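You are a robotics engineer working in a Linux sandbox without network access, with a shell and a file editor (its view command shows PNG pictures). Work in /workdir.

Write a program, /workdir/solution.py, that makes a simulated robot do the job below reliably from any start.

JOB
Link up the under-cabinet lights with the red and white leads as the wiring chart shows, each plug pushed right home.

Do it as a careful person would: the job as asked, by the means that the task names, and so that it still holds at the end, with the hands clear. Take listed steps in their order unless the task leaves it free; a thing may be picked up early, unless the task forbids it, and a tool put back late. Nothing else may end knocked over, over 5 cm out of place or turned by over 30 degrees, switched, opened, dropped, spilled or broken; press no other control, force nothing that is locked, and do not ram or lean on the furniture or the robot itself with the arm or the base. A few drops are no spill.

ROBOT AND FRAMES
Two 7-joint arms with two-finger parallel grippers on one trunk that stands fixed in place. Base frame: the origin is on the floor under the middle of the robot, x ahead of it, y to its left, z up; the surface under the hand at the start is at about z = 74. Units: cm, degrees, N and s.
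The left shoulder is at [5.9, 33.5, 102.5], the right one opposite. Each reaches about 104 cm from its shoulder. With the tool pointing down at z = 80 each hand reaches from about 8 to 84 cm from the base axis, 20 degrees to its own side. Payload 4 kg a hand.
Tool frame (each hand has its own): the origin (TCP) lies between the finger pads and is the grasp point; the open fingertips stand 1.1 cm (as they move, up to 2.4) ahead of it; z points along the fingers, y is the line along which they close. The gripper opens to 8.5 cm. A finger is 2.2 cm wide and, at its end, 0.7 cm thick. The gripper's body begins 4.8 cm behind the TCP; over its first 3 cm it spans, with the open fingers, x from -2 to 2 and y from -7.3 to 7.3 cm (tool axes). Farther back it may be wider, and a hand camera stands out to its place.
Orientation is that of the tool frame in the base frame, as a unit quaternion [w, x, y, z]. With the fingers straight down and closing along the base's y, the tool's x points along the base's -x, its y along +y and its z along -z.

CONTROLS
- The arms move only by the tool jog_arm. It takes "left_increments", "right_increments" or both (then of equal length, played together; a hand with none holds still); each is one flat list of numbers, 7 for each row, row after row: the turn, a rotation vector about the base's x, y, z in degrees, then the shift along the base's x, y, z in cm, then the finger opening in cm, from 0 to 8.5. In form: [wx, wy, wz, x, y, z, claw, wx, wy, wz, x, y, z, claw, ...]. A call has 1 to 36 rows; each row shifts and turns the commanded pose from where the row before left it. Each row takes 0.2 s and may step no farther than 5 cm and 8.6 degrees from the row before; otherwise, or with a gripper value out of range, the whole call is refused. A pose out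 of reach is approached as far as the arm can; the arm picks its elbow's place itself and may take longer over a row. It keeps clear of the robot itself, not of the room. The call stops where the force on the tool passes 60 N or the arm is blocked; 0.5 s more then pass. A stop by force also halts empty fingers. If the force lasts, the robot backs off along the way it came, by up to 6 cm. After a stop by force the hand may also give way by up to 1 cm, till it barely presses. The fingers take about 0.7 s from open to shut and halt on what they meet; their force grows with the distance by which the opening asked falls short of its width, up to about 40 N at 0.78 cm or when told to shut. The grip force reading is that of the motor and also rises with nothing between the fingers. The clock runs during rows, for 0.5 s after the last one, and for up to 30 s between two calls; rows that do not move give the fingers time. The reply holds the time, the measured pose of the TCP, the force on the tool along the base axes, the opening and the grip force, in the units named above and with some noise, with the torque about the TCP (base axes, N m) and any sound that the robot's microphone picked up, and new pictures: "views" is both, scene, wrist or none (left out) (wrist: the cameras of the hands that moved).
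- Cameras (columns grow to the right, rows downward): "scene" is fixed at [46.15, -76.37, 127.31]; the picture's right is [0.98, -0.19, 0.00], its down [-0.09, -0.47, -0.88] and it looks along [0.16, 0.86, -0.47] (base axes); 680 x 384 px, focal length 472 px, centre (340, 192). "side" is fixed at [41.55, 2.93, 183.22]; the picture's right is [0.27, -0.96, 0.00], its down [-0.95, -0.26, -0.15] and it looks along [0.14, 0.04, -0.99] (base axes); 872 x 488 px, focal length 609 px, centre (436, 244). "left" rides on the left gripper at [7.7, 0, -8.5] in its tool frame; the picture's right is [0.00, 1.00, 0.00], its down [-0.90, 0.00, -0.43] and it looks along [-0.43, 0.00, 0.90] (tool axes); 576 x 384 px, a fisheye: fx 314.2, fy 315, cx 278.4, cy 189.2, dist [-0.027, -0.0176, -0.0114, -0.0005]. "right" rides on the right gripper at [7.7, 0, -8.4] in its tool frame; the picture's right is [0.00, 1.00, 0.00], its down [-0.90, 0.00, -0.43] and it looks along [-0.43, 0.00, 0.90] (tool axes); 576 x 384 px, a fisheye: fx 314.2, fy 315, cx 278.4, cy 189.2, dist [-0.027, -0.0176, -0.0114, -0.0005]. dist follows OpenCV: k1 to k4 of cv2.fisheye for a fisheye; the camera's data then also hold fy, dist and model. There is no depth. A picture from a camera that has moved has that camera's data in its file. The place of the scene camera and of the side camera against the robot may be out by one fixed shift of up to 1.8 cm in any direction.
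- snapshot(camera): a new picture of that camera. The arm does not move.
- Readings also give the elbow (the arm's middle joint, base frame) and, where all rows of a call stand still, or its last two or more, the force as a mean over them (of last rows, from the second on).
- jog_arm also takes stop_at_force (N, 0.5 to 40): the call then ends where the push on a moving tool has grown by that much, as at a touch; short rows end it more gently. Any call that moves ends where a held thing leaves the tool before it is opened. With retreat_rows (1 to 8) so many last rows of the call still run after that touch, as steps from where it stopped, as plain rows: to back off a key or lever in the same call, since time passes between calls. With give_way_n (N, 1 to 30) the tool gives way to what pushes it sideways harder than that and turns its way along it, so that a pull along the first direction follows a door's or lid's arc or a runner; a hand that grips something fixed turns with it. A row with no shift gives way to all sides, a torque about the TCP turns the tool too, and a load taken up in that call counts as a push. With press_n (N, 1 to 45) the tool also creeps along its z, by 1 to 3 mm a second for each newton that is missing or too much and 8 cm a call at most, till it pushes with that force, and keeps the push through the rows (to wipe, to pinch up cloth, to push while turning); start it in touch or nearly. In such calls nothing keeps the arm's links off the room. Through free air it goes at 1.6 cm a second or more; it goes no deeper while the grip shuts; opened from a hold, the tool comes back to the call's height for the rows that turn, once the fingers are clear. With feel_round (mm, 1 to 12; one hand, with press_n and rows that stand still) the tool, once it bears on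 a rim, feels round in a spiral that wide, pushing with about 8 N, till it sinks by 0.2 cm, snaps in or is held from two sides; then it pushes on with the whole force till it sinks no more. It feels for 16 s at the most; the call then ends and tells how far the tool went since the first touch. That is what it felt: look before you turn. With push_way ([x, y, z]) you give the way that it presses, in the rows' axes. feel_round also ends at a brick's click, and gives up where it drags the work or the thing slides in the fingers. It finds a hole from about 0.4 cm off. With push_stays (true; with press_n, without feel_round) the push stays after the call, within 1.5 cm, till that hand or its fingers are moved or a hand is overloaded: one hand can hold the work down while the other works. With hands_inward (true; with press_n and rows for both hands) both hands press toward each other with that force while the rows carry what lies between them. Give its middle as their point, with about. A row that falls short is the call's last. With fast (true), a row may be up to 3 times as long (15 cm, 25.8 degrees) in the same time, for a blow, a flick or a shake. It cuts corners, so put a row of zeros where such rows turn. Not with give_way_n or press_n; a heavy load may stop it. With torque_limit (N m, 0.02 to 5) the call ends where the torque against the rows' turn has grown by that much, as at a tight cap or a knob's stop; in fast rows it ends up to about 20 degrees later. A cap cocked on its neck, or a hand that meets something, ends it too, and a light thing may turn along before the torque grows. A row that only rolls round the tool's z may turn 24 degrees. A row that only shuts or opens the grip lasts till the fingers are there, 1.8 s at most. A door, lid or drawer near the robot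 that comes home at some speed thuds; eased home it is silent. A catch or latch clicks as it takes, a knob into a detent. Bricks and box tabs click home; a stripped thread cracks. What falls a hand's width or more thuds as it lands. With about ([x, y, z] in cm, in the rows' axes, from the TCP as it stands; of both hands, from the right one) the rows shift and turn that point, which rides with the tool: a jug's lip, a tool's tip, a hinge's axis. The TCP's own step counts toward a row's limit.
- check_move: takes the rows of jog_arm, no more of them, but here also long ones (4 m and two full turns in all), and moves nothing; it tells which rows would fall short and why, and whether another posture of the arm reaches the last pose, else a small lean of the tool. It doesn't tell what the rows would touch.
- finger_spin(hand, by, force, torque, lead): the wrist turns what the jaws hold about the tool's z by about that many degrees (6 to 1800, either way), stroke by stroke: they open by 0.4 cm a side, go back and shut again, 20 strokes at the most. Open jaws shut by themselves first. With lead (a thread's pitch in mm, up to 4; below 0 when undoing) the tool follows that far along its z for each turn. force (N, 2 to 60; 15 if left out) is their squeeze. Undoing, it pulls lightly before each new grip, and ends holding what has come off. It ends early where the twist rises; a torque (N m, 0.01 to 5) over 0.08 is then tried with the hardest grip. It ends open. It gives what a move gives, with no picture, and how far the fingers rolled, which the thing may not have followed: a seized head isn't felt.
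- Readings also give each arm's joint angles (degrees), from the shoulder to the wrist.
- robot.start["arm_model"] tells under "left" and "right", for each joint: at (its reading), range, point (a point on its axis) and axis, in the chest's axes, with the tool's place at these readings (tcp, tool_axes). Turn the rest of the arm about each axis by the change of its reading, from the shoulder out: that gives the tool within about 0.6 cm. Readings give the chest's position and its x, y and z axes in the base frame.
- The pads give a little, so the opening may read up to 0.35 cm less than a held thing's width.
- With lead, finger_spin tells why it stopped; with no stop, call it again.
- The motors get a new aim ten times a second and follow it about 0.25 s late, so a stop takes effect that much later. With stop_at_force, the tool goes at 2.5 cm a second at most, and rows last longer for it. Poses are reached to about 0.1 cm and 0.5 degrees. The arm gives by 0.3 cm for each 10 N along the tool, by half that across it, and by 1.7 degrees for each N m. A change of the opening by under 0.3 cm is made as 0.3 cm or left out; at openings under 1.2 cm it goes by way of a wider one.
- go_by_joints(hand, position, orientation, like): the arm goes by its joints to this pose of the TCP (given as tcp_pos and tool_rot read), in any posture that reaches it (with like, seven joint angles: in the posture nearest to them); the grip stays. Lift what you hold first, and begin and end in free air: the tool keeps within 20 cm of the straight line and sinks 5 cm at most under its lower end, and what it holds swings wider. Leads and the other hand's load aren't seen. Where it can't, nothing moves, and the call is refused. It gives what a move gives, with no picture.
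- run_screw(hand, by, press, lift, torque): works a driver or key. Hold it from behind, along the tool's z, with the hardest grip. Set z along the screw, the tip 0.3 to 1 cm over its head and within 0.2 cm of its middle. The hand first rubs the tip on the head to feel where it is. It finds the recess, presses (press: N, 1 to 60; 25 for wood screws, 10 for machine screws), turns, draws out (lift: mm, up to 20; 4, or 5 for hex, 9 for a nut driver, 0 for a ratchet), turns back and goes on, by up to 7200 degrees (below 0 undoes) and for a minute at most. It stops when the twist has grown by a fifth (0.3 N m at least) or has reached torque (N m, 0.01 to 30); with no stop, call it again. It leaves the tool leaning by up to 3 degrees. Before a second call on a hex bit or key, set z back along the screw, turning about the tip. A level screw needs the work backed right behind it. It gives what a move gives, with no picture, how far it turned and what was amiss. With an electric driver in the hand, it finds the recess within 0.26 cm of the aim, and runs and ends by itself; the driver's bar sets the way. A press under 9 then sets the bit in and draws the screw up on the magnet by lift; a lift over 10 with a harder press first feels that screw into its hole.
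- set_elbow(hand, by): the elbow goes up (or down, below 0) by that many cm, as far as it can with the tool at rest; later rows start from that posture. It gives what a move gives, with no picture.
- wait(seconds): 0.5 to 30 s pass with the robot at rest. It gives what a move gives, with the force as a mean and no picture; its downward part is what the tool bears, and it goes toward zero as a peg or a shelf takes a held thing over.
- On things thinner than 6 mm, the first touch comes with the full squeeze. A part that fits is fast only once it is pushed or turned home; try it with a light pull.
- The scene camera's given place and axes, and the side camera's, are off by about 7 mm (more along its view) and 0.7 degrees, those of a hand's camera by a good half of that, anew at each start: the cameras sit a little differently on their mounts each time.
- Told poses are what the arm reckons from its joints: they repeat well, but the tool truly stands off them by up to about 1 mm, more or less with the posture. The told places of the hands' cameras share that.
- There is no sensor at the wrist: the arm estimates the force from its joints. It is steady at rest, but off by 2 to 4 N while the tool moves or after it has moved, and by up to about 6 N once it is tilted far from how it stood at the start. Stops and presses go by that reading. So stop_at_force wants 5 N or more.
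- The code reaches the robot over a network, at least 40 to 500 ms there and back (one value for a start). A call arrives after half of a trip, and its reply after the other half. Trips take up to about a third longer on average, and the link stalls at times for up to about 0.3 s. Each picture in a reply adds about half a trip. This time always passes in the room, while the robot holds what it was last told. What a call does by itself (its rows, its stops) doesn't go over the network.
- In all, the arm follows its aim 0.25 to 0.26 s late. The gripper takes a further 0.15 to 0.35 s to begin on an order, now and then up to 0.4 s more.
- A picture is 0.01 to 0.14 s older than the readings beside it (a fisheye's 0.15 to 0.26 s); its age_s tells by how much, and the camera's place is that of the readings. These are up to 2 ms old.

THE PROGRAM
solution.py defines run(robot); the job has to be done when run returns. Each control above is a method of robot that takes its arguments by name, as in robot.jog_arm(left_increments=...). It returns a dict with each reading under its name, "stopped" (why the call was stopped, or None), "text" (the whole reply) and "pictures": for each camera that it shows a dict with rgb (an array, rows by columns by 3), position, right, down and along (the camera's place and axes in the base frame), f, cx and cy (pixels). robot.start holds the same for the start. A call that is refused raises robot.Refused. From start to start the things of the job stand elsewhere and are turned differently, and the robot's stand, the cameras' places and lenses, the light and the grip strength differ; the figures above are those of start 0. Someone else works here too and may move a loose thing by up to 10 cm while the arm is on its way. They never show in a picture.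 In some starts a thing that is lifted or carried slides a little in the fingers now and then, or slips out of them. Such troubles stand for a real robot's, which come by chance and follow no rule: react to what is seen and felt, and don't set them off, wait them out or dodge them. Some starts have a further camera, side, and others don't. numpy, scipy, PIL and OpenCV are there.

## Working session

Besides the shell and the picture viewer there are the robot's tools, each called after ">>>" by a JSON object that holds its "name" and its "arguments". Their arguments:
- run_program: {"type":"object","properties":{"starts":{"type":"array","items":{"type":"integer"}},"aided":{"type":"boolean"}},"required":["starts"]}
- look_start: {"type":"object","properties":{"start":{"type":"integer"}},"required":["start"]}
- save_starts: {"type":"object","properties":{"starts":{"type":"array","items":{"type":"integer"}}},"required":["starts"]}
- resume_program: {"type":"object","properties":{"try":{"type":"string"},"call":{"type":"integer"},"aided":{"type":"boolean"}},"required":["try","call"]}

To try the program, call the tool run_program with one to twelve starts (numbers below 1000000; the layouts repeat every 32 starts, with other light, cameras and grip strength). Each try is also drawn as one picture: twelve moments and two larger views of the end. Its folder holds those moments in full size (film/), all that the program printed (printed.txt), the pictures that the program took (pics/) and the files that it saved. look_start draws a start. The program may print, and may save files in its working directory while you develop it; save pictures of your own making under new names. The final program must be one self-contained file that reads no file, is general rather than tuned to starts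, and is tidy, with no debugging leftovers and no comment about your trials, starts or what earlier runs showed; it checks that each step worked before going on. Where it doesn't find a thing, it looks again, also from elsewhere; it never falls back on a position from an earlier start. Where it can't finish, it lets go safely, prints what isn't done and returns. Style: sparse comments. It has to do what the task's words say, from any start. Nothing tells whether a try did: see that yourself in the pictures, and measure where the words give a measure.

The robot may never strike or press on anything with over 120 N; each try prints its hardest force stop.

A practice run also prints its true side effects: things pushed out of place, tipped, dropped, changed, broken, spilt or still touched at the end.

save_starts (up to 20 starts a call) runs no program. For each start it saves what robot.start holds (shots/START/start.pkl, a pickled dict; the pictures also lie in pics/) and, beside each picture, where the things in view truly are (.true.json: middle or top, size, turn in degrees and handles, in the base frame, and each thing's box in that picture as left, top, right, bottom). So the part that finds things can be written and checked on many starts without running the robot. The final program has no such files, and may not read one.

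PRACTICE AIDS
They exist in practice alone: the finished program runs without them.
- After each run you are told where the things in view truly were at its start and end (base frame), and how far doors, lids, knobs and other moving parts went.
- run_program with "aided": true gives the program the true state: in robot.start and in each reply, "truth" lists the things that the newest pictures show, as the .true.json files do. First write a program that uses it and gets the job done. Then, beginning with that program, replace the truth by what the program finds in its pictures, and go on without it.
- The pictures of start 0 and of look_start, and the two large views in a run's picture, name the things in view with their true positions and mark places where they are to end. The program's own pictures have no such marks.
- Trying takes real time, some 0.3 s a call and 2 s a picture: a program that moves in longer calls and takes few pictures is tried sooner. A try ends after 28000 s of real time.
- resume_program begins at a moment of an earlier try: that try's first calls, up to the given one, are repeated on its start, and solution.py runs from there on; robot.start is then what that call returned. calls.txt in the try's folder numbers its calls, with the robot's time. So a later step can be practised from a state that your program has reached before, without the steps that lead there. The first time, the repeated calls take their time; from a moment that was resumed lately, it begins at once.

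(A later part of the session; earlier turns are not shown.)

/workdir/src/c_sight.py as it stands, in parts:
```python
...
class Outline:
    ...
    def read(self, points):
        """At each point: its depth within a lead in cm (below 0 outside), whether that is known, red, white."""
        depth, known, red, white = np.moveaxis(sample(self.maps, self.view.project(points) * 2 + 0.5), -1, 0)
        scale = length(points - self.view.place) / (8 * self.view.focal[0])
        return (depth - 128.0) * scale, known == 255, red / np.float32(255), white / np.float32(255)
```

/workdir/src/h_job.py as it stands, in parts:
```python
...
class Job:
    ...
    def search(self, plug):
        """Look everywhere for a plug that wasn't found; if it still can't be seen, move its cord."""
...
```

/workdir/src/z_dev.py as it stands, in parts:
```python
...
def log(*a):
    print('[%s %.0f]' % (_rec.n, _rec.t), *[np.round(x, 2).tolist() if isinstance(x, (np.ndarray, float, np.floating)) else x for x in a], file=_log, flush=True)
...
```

>>> {"name": "run_program", "arguments": {"starts": [185,198,200,205,206,210,211,212,218,223]}}

```text
start 185: the program ran to its end; ended at 1209 s after 441 calls; force stops 0; side effects: none; picture: runs/029_start185/film.png
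truly, at the start (base frame, cm): link lead middle [56.3, 42.4, 74.2]; barrel plug middle [67.2, 39.7, 74.6], turned -116.0 degrees; barrel plug middle [65.0, 35.4, 74.6], turned -116.0 degrees; link lead middle [57.0, 26.2, 74.2]; barrel plug middle [67.9, 28.8, 74.6], turned -89.0 degrees; barrel plug middle [68.0, 24.0, 74.6], turned -89.0 degrees; link lead middle [54.9, 16.1, 74.2]; barrel plug middle [65.1, 20.6, 74.6], turned -79.0 degrees; barrel plug middle [66.1, 15.9, 74.6], turned -79.0 degrees; link lead middle [51.0, -0.4, 74.2]; barrel plug middle [61.2, 4.2, 74.6], turned -78.0 degrees; barrel plug middle [62.2, -0.5, 74.6], turned -78.0 degrees; link lead middle [55.3, -13.9, 74.3]; barrel plug middle [65.4, -9.0, 74.6], turned -77.0 degrees; barrel plug middle [66.6, -13.7, 74.6], turned -77.0 degrees; link lead middle [46.5, -20.0, 74.2]
truly, at the end (base frame, cm): link lead middle [60.6, 31.4, 76.0]; barrel plug middle [71.4, 34.5, 78.1], turned -90.0 degrees; barrel plug middle [71.4, 28.8, 78.1], turned -90.0 degrees; link lead middle [60.6, 22.4, 76.1]; barrel plug middle [71.4, 25.2, 78.1], turned -90.0 degrees; barrel plug middle [71.4, 20.0, 78.1], turned -90.0 degrees; link lead middle [63.7, 2.3, 76.9]; barrel plug middle [71.4, 16.4, 78.1], turned -90.0 degrees; barrel plug middle [71.4, -11.8, 78.1], turned -91.0 degrees; link lead middle [61.1, 2.4, 75.9]; barrel plug middle [71.4, 9.8, 78.1], turned -89.0 degrees; barrel plug middle [71.4, -4.6, 78.1], turned -90.0 degrees; link lead middle [61.2, -5.4, 76.0]; barrel plug middle [71.4, 1.8, 78.1], turned -90.0 degrees; barrel plug middle [71.4, -8.2, 78.1], turned -90.0 degrees; link lead middle [61.9, -16.8, 76.1]
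All seven leads are plugged in as the chart shows.

start 198: the program ran to its end; ended at 1351 s after 461 calls; force stops 0; side effects: none; picture: runs/029_start198/film.png
truly, at the start (base frame, cm): link lead middle [50.8, 30.7, 74.4]; barrel plug middle [60.7, 36.1, 74.6], turned -73.0 degrees; barrel plug middle [61.9, 31.5, 74.6], turned -74.0 degrees; link lead middle [46.0, 23.8, 74.3]; barrel plug middle [56.2, 19.4, 74.6], turned -124.0 degrees; barrel plug middle [53.5, 15.4, 74.6], turned -127.0 degrees; link lead middle [54.0, 6.7, 74.2]; barrel plug middle [64.5, 10.2, 74.6], turned -82.0 degrees; barrel plug middle [65.2, 5.4, 74.6], turned -82.0 degrees; link lead middle [52.5, -1.8, 74.2]; barrel plug middle [63.7, -2.7, 74.6], turned -109.0 degrees; barrel plug middle [62.1, -7.2, 74.6], turned -109.0 degrees; link lead middle [53.8, -16.4, 74.2]; barrel plug middle [64.0, -11.7, 74.6], turned -75.0 degrees; barrel plug middle [64.8, -16.0, 74.6], turned -84.0 degrees; link lead middle [46.4, -22.4, 74.3]
truly, at the end (base frame, cm): link lead middle [60.7, 25.8, 76.0]; barrel plug middle [71.3, 29.5, 78.1], turned -90.0 degrees; barrel plug middle [71.4, 23.8, 78.1], turned -90.0 degrees; link lead middle [60.8, 19.3, 76.1]; barrel plug middle [71.3, 20.2, 78.1], turned -90.0 degrees; barrel plug middle [71.3, 15.0, 78.0], turned -90.0 degrees; link lead middle [63.8, -3.0, 77.0]; barrel plug middle [71.4, 11.4, 78.1], turned -89.0 degrees; barrel plug middle [71.4, -16.8, 78.1], turned -90.0 degrees; link lead middle [61.1, -2.4, 76.0]; barrel plug middle [71.4, 4.8, 78.1], turned -90.0 degrees; barrel plug middle [71.4, -9.6, 78.1], turned -90.0 degrees; link lead middle [60.8, -8.1, 76.0]; barrel plug middle [71.4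, -3.2, 78.1], turned -90.0 degrees; barrel plug middle [71.4, -13.2, 78.1], turned -90.0 degrees; link lead middle [60.8, -25.2, 76.0]
All seven leads are plugged in as the chart shows.

start 200: the program ran to its end; ended at 1177 s after 441 calls; force stops 0; side effects: none; picture: runs/029_start200/film.png
truly, at the start (base frame, cm): link lead middle [46.4, 33.6, 74.3]; barrel plug middle [56.0, 39.4, 74.6], turned -71.0 degrees; barrel plug middle [57.5, 34.9, 74.7], turned -73.0 degrees; link lead middle [52.7, 30.0, 74.2]; barrel plug middle [63.7, 27.6, 74.6], turned -114.0 degrees; barrel plug middle [61.7, 23.3, 74.6], turned -115.0 degrees; link lead middle [52.2, 12.4, 74.4]; barrel plug middle [61.8, 18.6, 74.6], turned -68.0 degrees; barrel plug middle [63.1, 13.9, 74.7], turned -69.0 degrees; link lead middle [57.6, 8.0, 74.2]; barrel plug middle [68.1, 4.1, 74.6], turned -121.0 degrees; barrel plug middle [65.5, 0.2, 74.6], turned -123.0 degrees; link lead middle [48.0, -5.6, 74.2]; barrel plug middle [59.1, -4.4, 74.6], turned -96.0 degrees; barrel plug middle [58.6, -9.2, 74.6], turned -96.0 degrees; link lead middle [49.6, -19.1, 74.2]
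truly, at the end (base frame, cm): link lead middle [60.6, 31.5, 76.0]; barrel plug middle [71.3, 34.5, 78.1], turned -90.0 degrees; barrel plug middle [71.3, 28.8, 78.1], turned -90.0 degrees; link lead middle [60.6, 22.4, 76.0]; barrel plug middle [71.4, 25.2, 78.1], turned -90.0 degrees; barrel plug middle [71.4, 20.0, 78.1], turned -90.0 degrees; link lead middle [63.7, 2.0, 76.6]; barrel plug middle [71.3, 16.4, 78.1], turned -89.0 degrees; barrel plug middle [71.4, -11.8, 78.1], turned -91.0 degrees; link lead middle [61.4, -1.2, 75.9]; barrel plug middle [71.4, 1.8, 78.1], turned -90.0 degrees; barrel plug middle [71.4, -8.1, 78.1], turned -91.0 degrees; link lead middle [61.0, 2.2, 76.2]; barrel plug middle [71.3, 9.8, 78.1], turned -90.0 degrees; barrel plug middle [71.4, -4.6, 78.1], turned -90.0 degrees; link lead middle [60.8, -20.2, 76.0]
All seven leads are plugged in as the chart shows.

start 205: the program ran to its end; ended at 1250 s after 430 calls; force stops 0; side effects: none; picture: runs/029_start205/film.png
truly, at the start (base frame, cm): link lead middle [50.5, 37.8, 74.3]; barrel plug middle [61.6, 39.6, 74.6], turned -89.0 degrees; barrel plug middle [61.1, 35.8, 74.6], turned -92.0 degrees; link lead middle [50.6, 33.5, 74.3]; barrel plug middle [61.4, 31.4, 74.6], turned -116.0 degrees; barrel plug middle [59.7, 26.9, 74.6], turned -107.0 degrees; link lead middle [56.6, 19.8, 74.2]; barrel plug middle [67.7, 18.2, 74.6], turned -111.0 degrees; barrel plug middle [65.9, 13.7, 74.6], turned -111.0 degrees; link lead middle [53.2, 12.2, 74.2]; barrel plug middle [63.9, 8.8, 74.6], turned -120.0 degrees; barrel plug middle [61.5, 4.7, 74.6], turned -120.0 degrees; link lead middle [49.8, -12.9, 74.2]; barrel plug middle [58.6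, -6.0, 74.6], turned -64.0 degrees; barrel plug middle [60.7, -10.3, 74.6], turned -64.0 degrees; link lead middle [55.4, -22.3, 74.2]
truly, at the end (base frame, cm): link lead middle [60.8, 30.0, 76.1]; barrel plug middle [71.4, 34.5, 78.1], turned -90.0 degrees; barrel plug middle [71.4, 28.8, 78.1], turned -90.0 degrees; link lead middle [60.7, 23.2, 76.2]; barrel plug middle [71.4, 25.2, 78.1], turned -90.0 degrees; barrel plug middle [71.4, 20.0, 78.1], turned -90.0 degrees; link lead middle [63.7, 2.3, 77.0]; barrel plug middle [71.4, 16.4, 78.1], turned -90.0 degrees; barrel plug middle [71.4, -11.8, 78.1], turned -89.0 degrees; link lead middle [61.1, 2.7, 76.0]; barrel plug middle [71.4, 9.8, 78.1], turned -90.0 degrees; barrel plug middle [71.4, -4.6, 78.1], turned -90.0 degrees; link lead middle [60.8, -3.1, 75.9]; barrel plug middle [71.4, 1.8, 78.1], turned -90.0 degrees; barrel plug middle [71.4, -8.2, 78.1], turned -90.0 degrees; link lead middle [60.8, -20.5, 76.0]
All seven leads are plugged in as the chart shows.

start 206: the program ran to its end; ended at 1300 s after 459 calls; force stops 0; side effects: none; picture: runs/029_start206/film.png
truly, at the start (base frame, cm): link lead middle [56.7, 32.3, 74.2]; barrel plug middle [66.7, 37.4, 74.6], turned -75.0 degrees; barrel plug middle [67.9, 32.8, 74.6], turned -75.0 degrees; link lead middle [57.3, 24.0, 74.2]; barrel plug middle [67.9, 27.5, 74.6], turned -84.0 degrees; barrel plug middle [68.5, 22.8, 74.6], turned -84.0 degrees; link lead middle [53.9, 13.2, 74.2]; barrel plug middle [65.0, 14.9, 74.6], turned -94.0 degrees; barrel plug middle [64.7, 10.1, 74.6], turned -94.0 degrees; link lead middle [51.8, -2.8, 74.2]; barrel plug middle [61.7, 2.4, 74.6], turned -75.0 degrees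; barrel plug middle [63.0, -2.2, 74.6], turned -75.0 degrees; link lead middle [49.2, -12.0, 74.2]; barrel plug middle [59.4, -7.3, 74.6], turned -78.0 degrees; barrel plug middle [60.4, -12.0, 74.6], turned -78.0 degrees; link lead middle [53.8, -23.5, 74.2]
truly, at the end (base frame, cm): link lead middle [60.6, 31.4, 76.0]; barrel plug middle [71.4, 34.5, 78.1], turned -90.0 degrees; barrel plug middle [71.4, 28.8, 78.1], turned -90.0 degrees; link lead middle [60.6, 22.3, 76.0]; barrel plug middle [71.4, 25.2, 78.1], turned -90.0 degrees; barrel plug middle [71.4, 20.0, 78.1], turned -90.0 degrees; link lead middle [63.8, 2.1, 76.8]; barrel plug middle [71.4, 16.4, 78.1], turned -89.0 degrees; barrel plug middle [71.4, -11.8, 78.1], turned -90.0 degrees; link lead middle [61.1, 2.6, 75.9]; barrel plug middle [71.4, 9.8, 78.1], turned -90.0 degrees; barrel plug middle [71.4, -4.6, 78.1], turned -90.0 degrees; link lead middle [60.7, -3.1, 76.1]; barrel plug middle [71.4, 1.8, 78.1], turned -90.0 degrees; barrel plug middle [71.4, -8.2, 78.1], turned -90.0 degrees; link lead middle [60.8, -19.9, 76.0]
All seven leads are plugged in as the chart shows.

start 210: the program ran to its end; ended at 1336 s after 488 calls; force stops 0; side effects: none; picture: runs/029_start210/film.png
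truly, at the start (base frame, cm): link lead middle [54.5, 36.9, 74.2]; barrel plug middle [65.7, 36.8, 74.6], turned -103.0 degrees; barrel plug middle [64.7, 32.1, 74.6], turned -103.0 degrees; link lead middle [51.3, 15.8, 74.3]; barrel plug middle [58.7, 22.6, 74.6], turned -68.0 degrees; barrel plug middle [63.0, 19.3, 74.6], turned -66.0 degrees; link lead middle [52.2, 10.8, 74.3]; barrel plug middle [63.1, 8.7, 74.6], turned -112.0 degrees; barrel plug middle [61.4, 4.2, 74.6], turned -113.0 degrees; link lead middle [53.1, -5.1, 74.3]; barrel plug middle [63.7, -0.6, 74.6], turned -76.0 degrees; barrel plug middle [64.1, -5.5, 74.6], turned -83.0 degrees; link lead middle [53.9, -11.9, 74.4]; barrel plug middle [64.8, -11.7, 74.6], turned -99.0 degrees; barrel plug middle [64.5, -16.3, 74.6], turned -100.0 degrees; link lead middle [53.0, -25.2, 74.2]
truly, at the end (base frame, cm): link lead middle [60.6, 26.4, 76.0]; barrel plug middle [71.3, 29.5, 78.1], turned -89.0 degrees; barrel plug middle [71.4, 23.8, 78.1], turned -90.0 degrees; link lead middle [63.0, 12.5, 76.7]; barrel plug middle [71.4, 20.2, 78.1], turned -90.0 degrees; barrel plug middle [71.4, 15.0, 78.1], turned -90.0 degrees; link lead middle [63.7, -2.1, 76.9]; barrel plug middle [71.4, 11.4, 78.1], turned -89.0 degrees; barrel plug middle [71.4, -16.8, 78.1], turned -90.0 degrees; link lead middle [61.1, -2.6, 75.9]; barrel plug middle [71.4, 4.8, 78.1], turned -90.0 degrees; barrel plug middle [71.4, -9.6, 78.1], turned -90.0 degrees; link lead middle [60.8, -8.1, 75.9]; barrel plug middle [71.4, -3.2, 78.1], turned -90.0 degrees; barrel plug middle [71.4, -13.2, 78.1], turned -90.0 degrees; link lead middle [60.8, -25.5, 76.0]
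All seven leads are plugged in as the chart shows.

start 211: the program ran to its end; ended at 2558 s after 943 calls; force stops 0; side effects: none; picture: runs/029_start211/film.png
truly, at the start (base frame, cm): link lead middle [49.9, 39.8, 74.2]; barrel plug middle [60.6, 43.1, 74.6], turned -85.0 degrees; barrel plug middle [61.0, 38.3, 74.6], turned -85.0 degrees; link lead middle [57.1, 26.2, 74.2]; barrel plug middle [68.3, 26.8, 74.6], turned -99.0 degrees; barrel plug middle [67.5, 22.1, 74.6], turned -99.0 degrees; link lead middle [50.3, 7.2, 74.3]; barrel plug middle [58.6, 14.9, 74.6], turned -59.0 degrees; barrel plug middle [61.0, 10.6, 74.7], turned -58.0 degrees; link lead middle [56.1, 6.4, 74.2]; barrel plug middle [67.2, 7.0, 74.6], turned -98.0 degrees; barrel plug middle [66.5, 2.3, 74.6], turned -98.0 degrees; link lead middle [46.5, -1.6, 74.2]; barrel plug middle [57.8, -2.1, 74.6], turned -104.0 degrees; barrel plug middle [56.4, -6.7, 74.6], turned -106.0 degrees; link lead middle [56.7, -11.2, 74.2]
truly, at the end (base frame, cm): link lead middle [62.1, 28.7, 75.8]; barrel plug middle [71.4, 34.5, 78.1], turned -90.0 degrees; barrel plug middle [71.4, 28.8, 78.1], turned -90.0 degrees; link lead middle [60.6, 22.4, 76.0]; barrel plug middle [71.4, 25.2, 78.1], turned -90.0 degrees; barrel plug middle [71.4, 20.0, 78.1], turned -90.0 degrees; link lead middle [63.7, 2.5, 76.4]; barrel plug middle [71.4, 16.4, 78.1], turned -90.0 degrees; barrel plug middle [71.4, -11.8, 78.1], turned -90.0 degrees; link lead middle [61.4, -1.3, 75.9]; barrel plug middle [71.4, 1.8, 78.1], turned -90.0 degrees; barrel plug middle [71.4, -8.2, 78.1], turned -90.0 degrees; link lead middle [62.8, 1.0, 76.8]; barrel plug middle [71.4, 9.8,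 78.1], turned -89.0 degrees; barrel plug middle [71.4, -4.6, 78.1], turned -90.0 degrees; link lead middle [60.8, -20.5, 76.0]
All seven leads are plugged in as the chart shows.

start 212: the program ran to its end; ended at 1917 s after 753 calls; force stops 0; side effects: none; picture: runs/029_start212/film.png
truly, at the start (base frame, cm): link lead middle [55.6, 35.5, 74.4]; barrel plug middle [63.9, 43.6, 74.6], turned -58.0 degrees; barrel plug middle [65.8, 39.1, 74.6], turned -59.0 degrees; link lead middle [55.1, 32.5, 74.4]; barrel plug middle [66.3, 30.6, 74.7], turned -108.0 degrees; barrel plug middle [64.2, 26.3, 74.6], turned -109.0 degrees; link lead middle [47.4, 8.8, 74.3]; barrel plug middle [58.5, 8.3, 74.6], turned -105.0 degrees; barrel plug middle [57.3, 3.7, 74.7], turned -105.0 degrees; link lead middle [55.9, 3.1, 74.2]; barrel plug middle [67.0, 2.1, 74.6], turned -107.0 degrees; barrel plug middle [65.6, -2.5, 74.6], turned -108.0 degrees; link lead middle [52.0, -14.2, 74.3]; barrel plug middle [62.3, -9.5, 74.6], turned -75.0 degrees; barrel plug middle [62.6, -12.0, 74.6], turned -68.0 degrees; link lead middle [55.1, -19.5, 74.3]
truly, at the end (base frame, cm): link lead middle [60.6, 31.4, 76.1]; barrel plug middle [71.4, 34.5, 78.1], turned -90.0 degrees; barrel plug middle [71.4, 28.8, 78.1], turned -90.0 degrees; link lead middle [60.6, 22.4, 76.1]; barrel plug middle [71.4, 25.2, 78.1], turned -90.0 degrees; barrel plug middle [71.4, 20.0, 78.1], turned -90.0 degrees; link lead middle [63.8, 2.4, 76.6]; barrel plug middle [71.4, 16.4, 78.1], turned -89.0 degrees; barrel plug middle [71.4, -11.8, 78.1], turned -90.0 degrees; link lead middle [61.1, 2.4, 75.7]; barrel plug middle [71.4, 9.8, 78.1], turned -90.0 degrees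; barrel plug middle [71.4, -4.6, 78.1], turned -90.0 degrees; link lead middle [64.7, -8.1, 77.5]; barrel plug middle [71.4, 1.8, 78.1], turned -90.0 degrees; barrel plug middle [71.4, -8.2, 78.1], turned 90.0 degrees; link lead middle [60.9, -19.2, 76.1]
All seven leads are plugged in as the chart shows.

start 218: the program ran to its end; ended at 1296 s after 486 calls; force stops 0; side effects: none; picture: runs/029_start218/film.png
truly, at the start (base frame, cm): link lead middle [55.5, 33.3, 74.2]; barrel plug middle [64.3, 40.2, 74.6], turned -64.0 degrees; barrel plug middle [66.4, 35.9, 74.6], turned -64.0 degrees; link lead middle [46.9, 24.9, 74.2]; barrel plug middle [58.1, 26.2, 74.6], turned -96.0 degrees; barrel plug middle [57.6, 21.4, 74.6], turned -96.0 degrees; link lead middle [49.7, 14.5, 74.3]; barrel plug middle [61.0, 13.7, 74.6], turned -107.0 degrees; barrel plug middle [59.1, 8.3, 74.7], turned -108.0 degrees; link lead middle [56.6, 8.1, 74.2]; barrel plug middle [67.3, 11.6, 74.6], turned -87.0 degrees; barrel plug middle [67.7, 6.8, 74.6], turned -86.0 degrees; link lead middle [56.2, -9.5, 74.2]; barrel plug middle [66.4, -4.7, 74.6], turned -77.0 degrees; barrel plug middle [67.4, -9.4, 74.6], turned -77.0 degrees; link lead middle [44.8, -19.6, 74.2]
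truly, at the end (base frame, cm): link lead middle [60.6, 31.4, 76.1]; barrel plug middle [71.4, 34.5, 78.1], turned -90.0 degrees; barrel plug middle [71.4, 28.8, 78.1], turned -90.0 degrees; link lead middle [60.6, 22.9, 76.1]; barrel plug middle [71.3, 25.2, 78.1], turned -90.0 degrees; barrel plug middle [71.3, 20.0, 78.1], turned -90.0 degrees; link lead middle [63.7, 2.4, 76.9]; barrel plug middle [71.4, 16.4, 78.1], turned -89.0 degrees; barrel plug middle [71.4, -11.7, 78.1], turned -91.0 degrees; link lead middle [61.1, 2.5, 76.0]; barrel plug middle [71.4, 9.8, 78.1], turned -90.0 degrees; barrel plug middle [71.4, -4.6, 78.1], turned -90.0 degrees; link lead middle [60.8, -3.3, 75.9]; barrel plug middle [71.4, 1.8, 78.1], turned -90.0 degrees; barrel plug middle [71.4, -8.2, 78.1], turned -90.0 degrees; link lead middle [60.8, -20.3, 76.0]
All seven leads are plugged in as the chart shows.

start 223: the program ran to its end; ended at 2026 s after 807 calls; force stops 0; side effects: none; picture: runs/029_start223/film.png
truly, at the start (base frame, cm): link lead middle [45.9, 32.1, 74.2]; barrel plug middle [55.3, 38.1, 74.6], turned -70.0 degrees; barrel plug middle [57.0, 33.6, 74.6], turned -70.0 degrees; link lead middle [54.2, 17.8, 74.4]; barrel plug middle [62.7, 25.2, 74.6], turned -60.0 degrees; barrel plug middle [64.5, 21.5, 74.6], turned -57.0 degrees; link lead middle [55.1, 14.9, 74.3]; barrel plug middle [67.0, 16.4, 74.6], turned -92.0 degrees; barrel plug middle [64.9, 11.8, 74.6], turned -88.0 degrees; link lead middle [52.0, 1.7, 74.2]; barrel plug middle [63.2, 2.0, 74.6], turned -101.0 degrees; barrel plug middle [62.3, -2.7, 74.6], turned -101.0 degrees; link lead middle [54.7, -7.4, 74.2]; barrel plug middle [65.9, -8.5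, 74.6], turned -108.0 degrees; barrel plug middle [64.4, -13.0, 74.6], turned -108.0 degrees; link lead middle [54.5, -22.0, 74.2]
truly, at the end (base frame, cm): link lead middle [60.6, 31.4, 76.1]; barrel plug middle [71.4, 34.5, 78.1], turned -90.0 degrees; barrel plug middle [71.4, 28.8, 78.1], turned -90.0 degrees; link lead middle [63.1, 17.4, 76.7]; barrel plug middle [71.4, 25.2, 78.1], turned -90.0 degrees; barrel plug middle [71.4, 20.0, 78.1], turned -90.0 degrees; link lead middle [63.9, 2.5, 77.0]; barrel plug middle [71.4, 16.4, 78.1], turned -90.0 degrees; barrel plug middle [71.4, -11.8, 78.1], turned -90.0 degrees; link lead middle [61.1, 2.5, 75.9]; barrel plug middle [71.4, 9.8, 78.1], turned -90.0 degrees; barrel plug middle [71.4, -4.6, 78.1], turned -90.0 degrees; link lead middle [60.8, -3.1, 75.9]; barrel plug middle [71.4, 1.8, 78.1], turned -90.0 degrees; barrel plug middle [71.4, -8.2, 78.1], turned -90.0 degrees; link lead middle [60.8, -20.3, 76.0]
All seven leads are plugged in as the chart shows.
```

```bash
cd /workdir; ./ev.sh 029 | sed 's/REDO_/R_/g; s/_tugged/~/g'; python - <<'E'
import glob,re,numpy as np
rows=[]
for d in sorted(glob.glob('runs/029_start*')):
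    L=open(d+'/log.txt').read().split('\n'); r=[]
    for i,l in enumerate(L):
        if 'pushed 24' in l:
            prev=[x for x in L[i-6:i] if 'pushed' in x]
            F=eval(re.search(r' F (\[.*?\])',L[i-1])[1])
            if prev: r.append((float(prev[-1].split()[-1])-float(l.split()[-1]),F[0],'stopped' in L[i-1]))
    r=np.array(r); print(d[9:],len(r),'slide',np.percentile(r[:,0],[0,50,100]).round(2),'Fx after',np.percentile(r[:,1],[0,50,100]).round(1),'stopped',int(r[:,2].sum()))
E
```

```text
029_start185 [441 1209] .............. OUT -0.13..-0.0 WIRING ok 30
029_start198 [461 1350] ....... 238:FELT 0.72 .... 335:DRAG ... OUT -0.15..0.05 WIRING ok 27
029_start200 [441 1177] .............. OUT -0.08..0.07 WIRING ok 31
029_start205 [430 1250] .............. OUT -0.03..0.07 WIRING ok 25
029_start206 [459 1300] ....... 235:DRAG ....... OUT -0.43..0.02 WIRING ok 30
029_start210 [488 1336] ..... 180:T . 242:DRAG ........ OUT -0.13..-0.0 WIRING ok 58
029_start211 [943 2558] ........... 350:DRAG 359:TUGGED 396:DRAG 405:TUGGED 443:DRAG 452:TUGGED 490:DRAG 499:TUGGED 537:DRAG 546:TUGGED 584:NUDGE 593:TUGGED 630:NUDGE ... 719:R_dimmer_IN~ 736:R_sensor_OUT~ 752:R_driver_OUT~ 768:R_sensor_IN~ 784:R_light_C~ 801:R_splitter_3~ 817:R_dimmer_OUT~ 834:R_splitter_IN~ 851:R_light_A~ 868:R_splitter_1~ 885:R_splitter_2~ OUT -0.08..0.05 WIRING ok 29
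029_start212 [753 1916] .......... 301:T 302:NUDGE 315:T . 365:DRAG 375:blocked 375:UNHOOK 412:NUDGE 420:TUGGED 441:NUDGE ... 529:R_dimmer_IN~ 546:R_sensor_OUT~ 562:R_sensor_IN~ 578:R_driver_OUT~ 594:R_dimmer_OUT~ 610:R_splitter_IN~ 627:R_splitter_1~ 643:R_light_A~ 660:R_light_C~ 677:R_splitter_3~ 693:R_light_B~ OUT -0.1..-0.0 WIRING ok 26
029_start218 [486 1296] ........ 264:slip ...... OUT -0.73..0.07 411:R_driver_OUT_proud 427:R_splitter_3_proud OUT -0.28..0.1 WIRING ok 32
029_start223 [807 2026] ... 131:DRAG . 174:T . 202:T . 264:slip ... 342:DRAG ... 431:T 442:slip . 453:T . 498:TUGGED 498:R_sensor_IN~ 515:R_driver_OUT~ 531:R_dimmer_IN~ 547:R_sensor_OUT~ 563:R_splitter_1~ 580:R_light_A~ 597:R_light_B~ 615:R_splitter_2~ 632:R_dimmer_OUT~ 649:R_splitter_IN~ 666:R_light_C~ 682:R_splitter_3~ 698:R_light_D~ 714:R_splitter_4~ OUT -0.0..0.15 746:R_light_B_proud OUT -0.0..0.15 WIRING ok 29
start185 14 slide [0.04 0.2  1.52] Fx after [-4.  -2.   3.8] stopped 13
start198 14 slide [0.13 0.52 0.74] Fx after [-3.6 -1.9  0.7] stopped 14
start200 14 slide [0.08 0.21 0.64] Fx after [-3.5 -1.2  1. ] stopped 14
start205 14 slide [0.3  0.5  0.61] Fx after [-4.5 -1.   2.8] stopped 14
start206 14 slide [0.11 0.28 0.71] Fx after [-4.8 -2.7 -0.5] stopped 14
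start210 14 slide [0.4  0.46 1.12] Fx after [-5.3 -1.4  1.8] stopped 13
start211 25 slide [0.06 0.44 0.77] Fx after [-5.6 -3.2 -0.4] stopped 25
start212 25 slide [0.18 0.53 0.76] Fx after [-4.8 -1.4  3.3] stopped 25
start218 16 slide [0.1  0.62 0.83] Fx after [-5.2 -1.8  3.7] stopped 15
start223 29 slide [0.01 0.26 1.35] Fx after [-5.9 -1.4  1. ] stopped 29
```

```bash
cd /workdir && ls && cat build.sh && wc -l src/*.py && ls runs | tail -20
```

```text
__pycache__
base0.py
build.sh
cal0.py
cal1.py
cam.py
dev.py
drags.py
endview.py
ev.sh
fin.py
ins.py
mont.py
old
pics
pm.py
rec.py
resume.py
runs
shots
solution.py
src
start0
t.py
t10.py
t11.py
t12.py
t2.py
t20.py
t21.py
t22.py
t23.py
t24.py
t25.py
t26.py
t27.py
t28.py
t29.py
t3.py
t4.py
t5.py
t6.py
t7.py
t8.py
t9.py
tweak.py
v
#!/bin/bash
# build.sh dev | final
cd /workdir
if [ "$1" = final ]; then cat src/[a-h]_*.py | grep -v '^ *log(' | grep -v '^ *plug.cost = cost' > solution.py; else cat src/[a-h]_*.py $2 src/z_dev.py > solution.py; fi
python -m py_compile solution.py && wc -l solution.py
  102 src/a_base.py
  115 src/b_batten.py
   55 src/c_sight.py
  238 src/d_leads.py
  119 src/e_arm.py
  129 src/f_grasp.py
   95 src/g_plan.py
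  570 src/h_job.py
   43 src/z_dev.py
 1466 total
025_start153
025_start155
025_start156
025_start158
025_start163
025_start176
025_start183
026_start153
027_start153
028_start153
029_start185
029_start198
029_start200
029_start205
029_start206
029_start210
029_start211
029_start212
029_start218
029_start223
```

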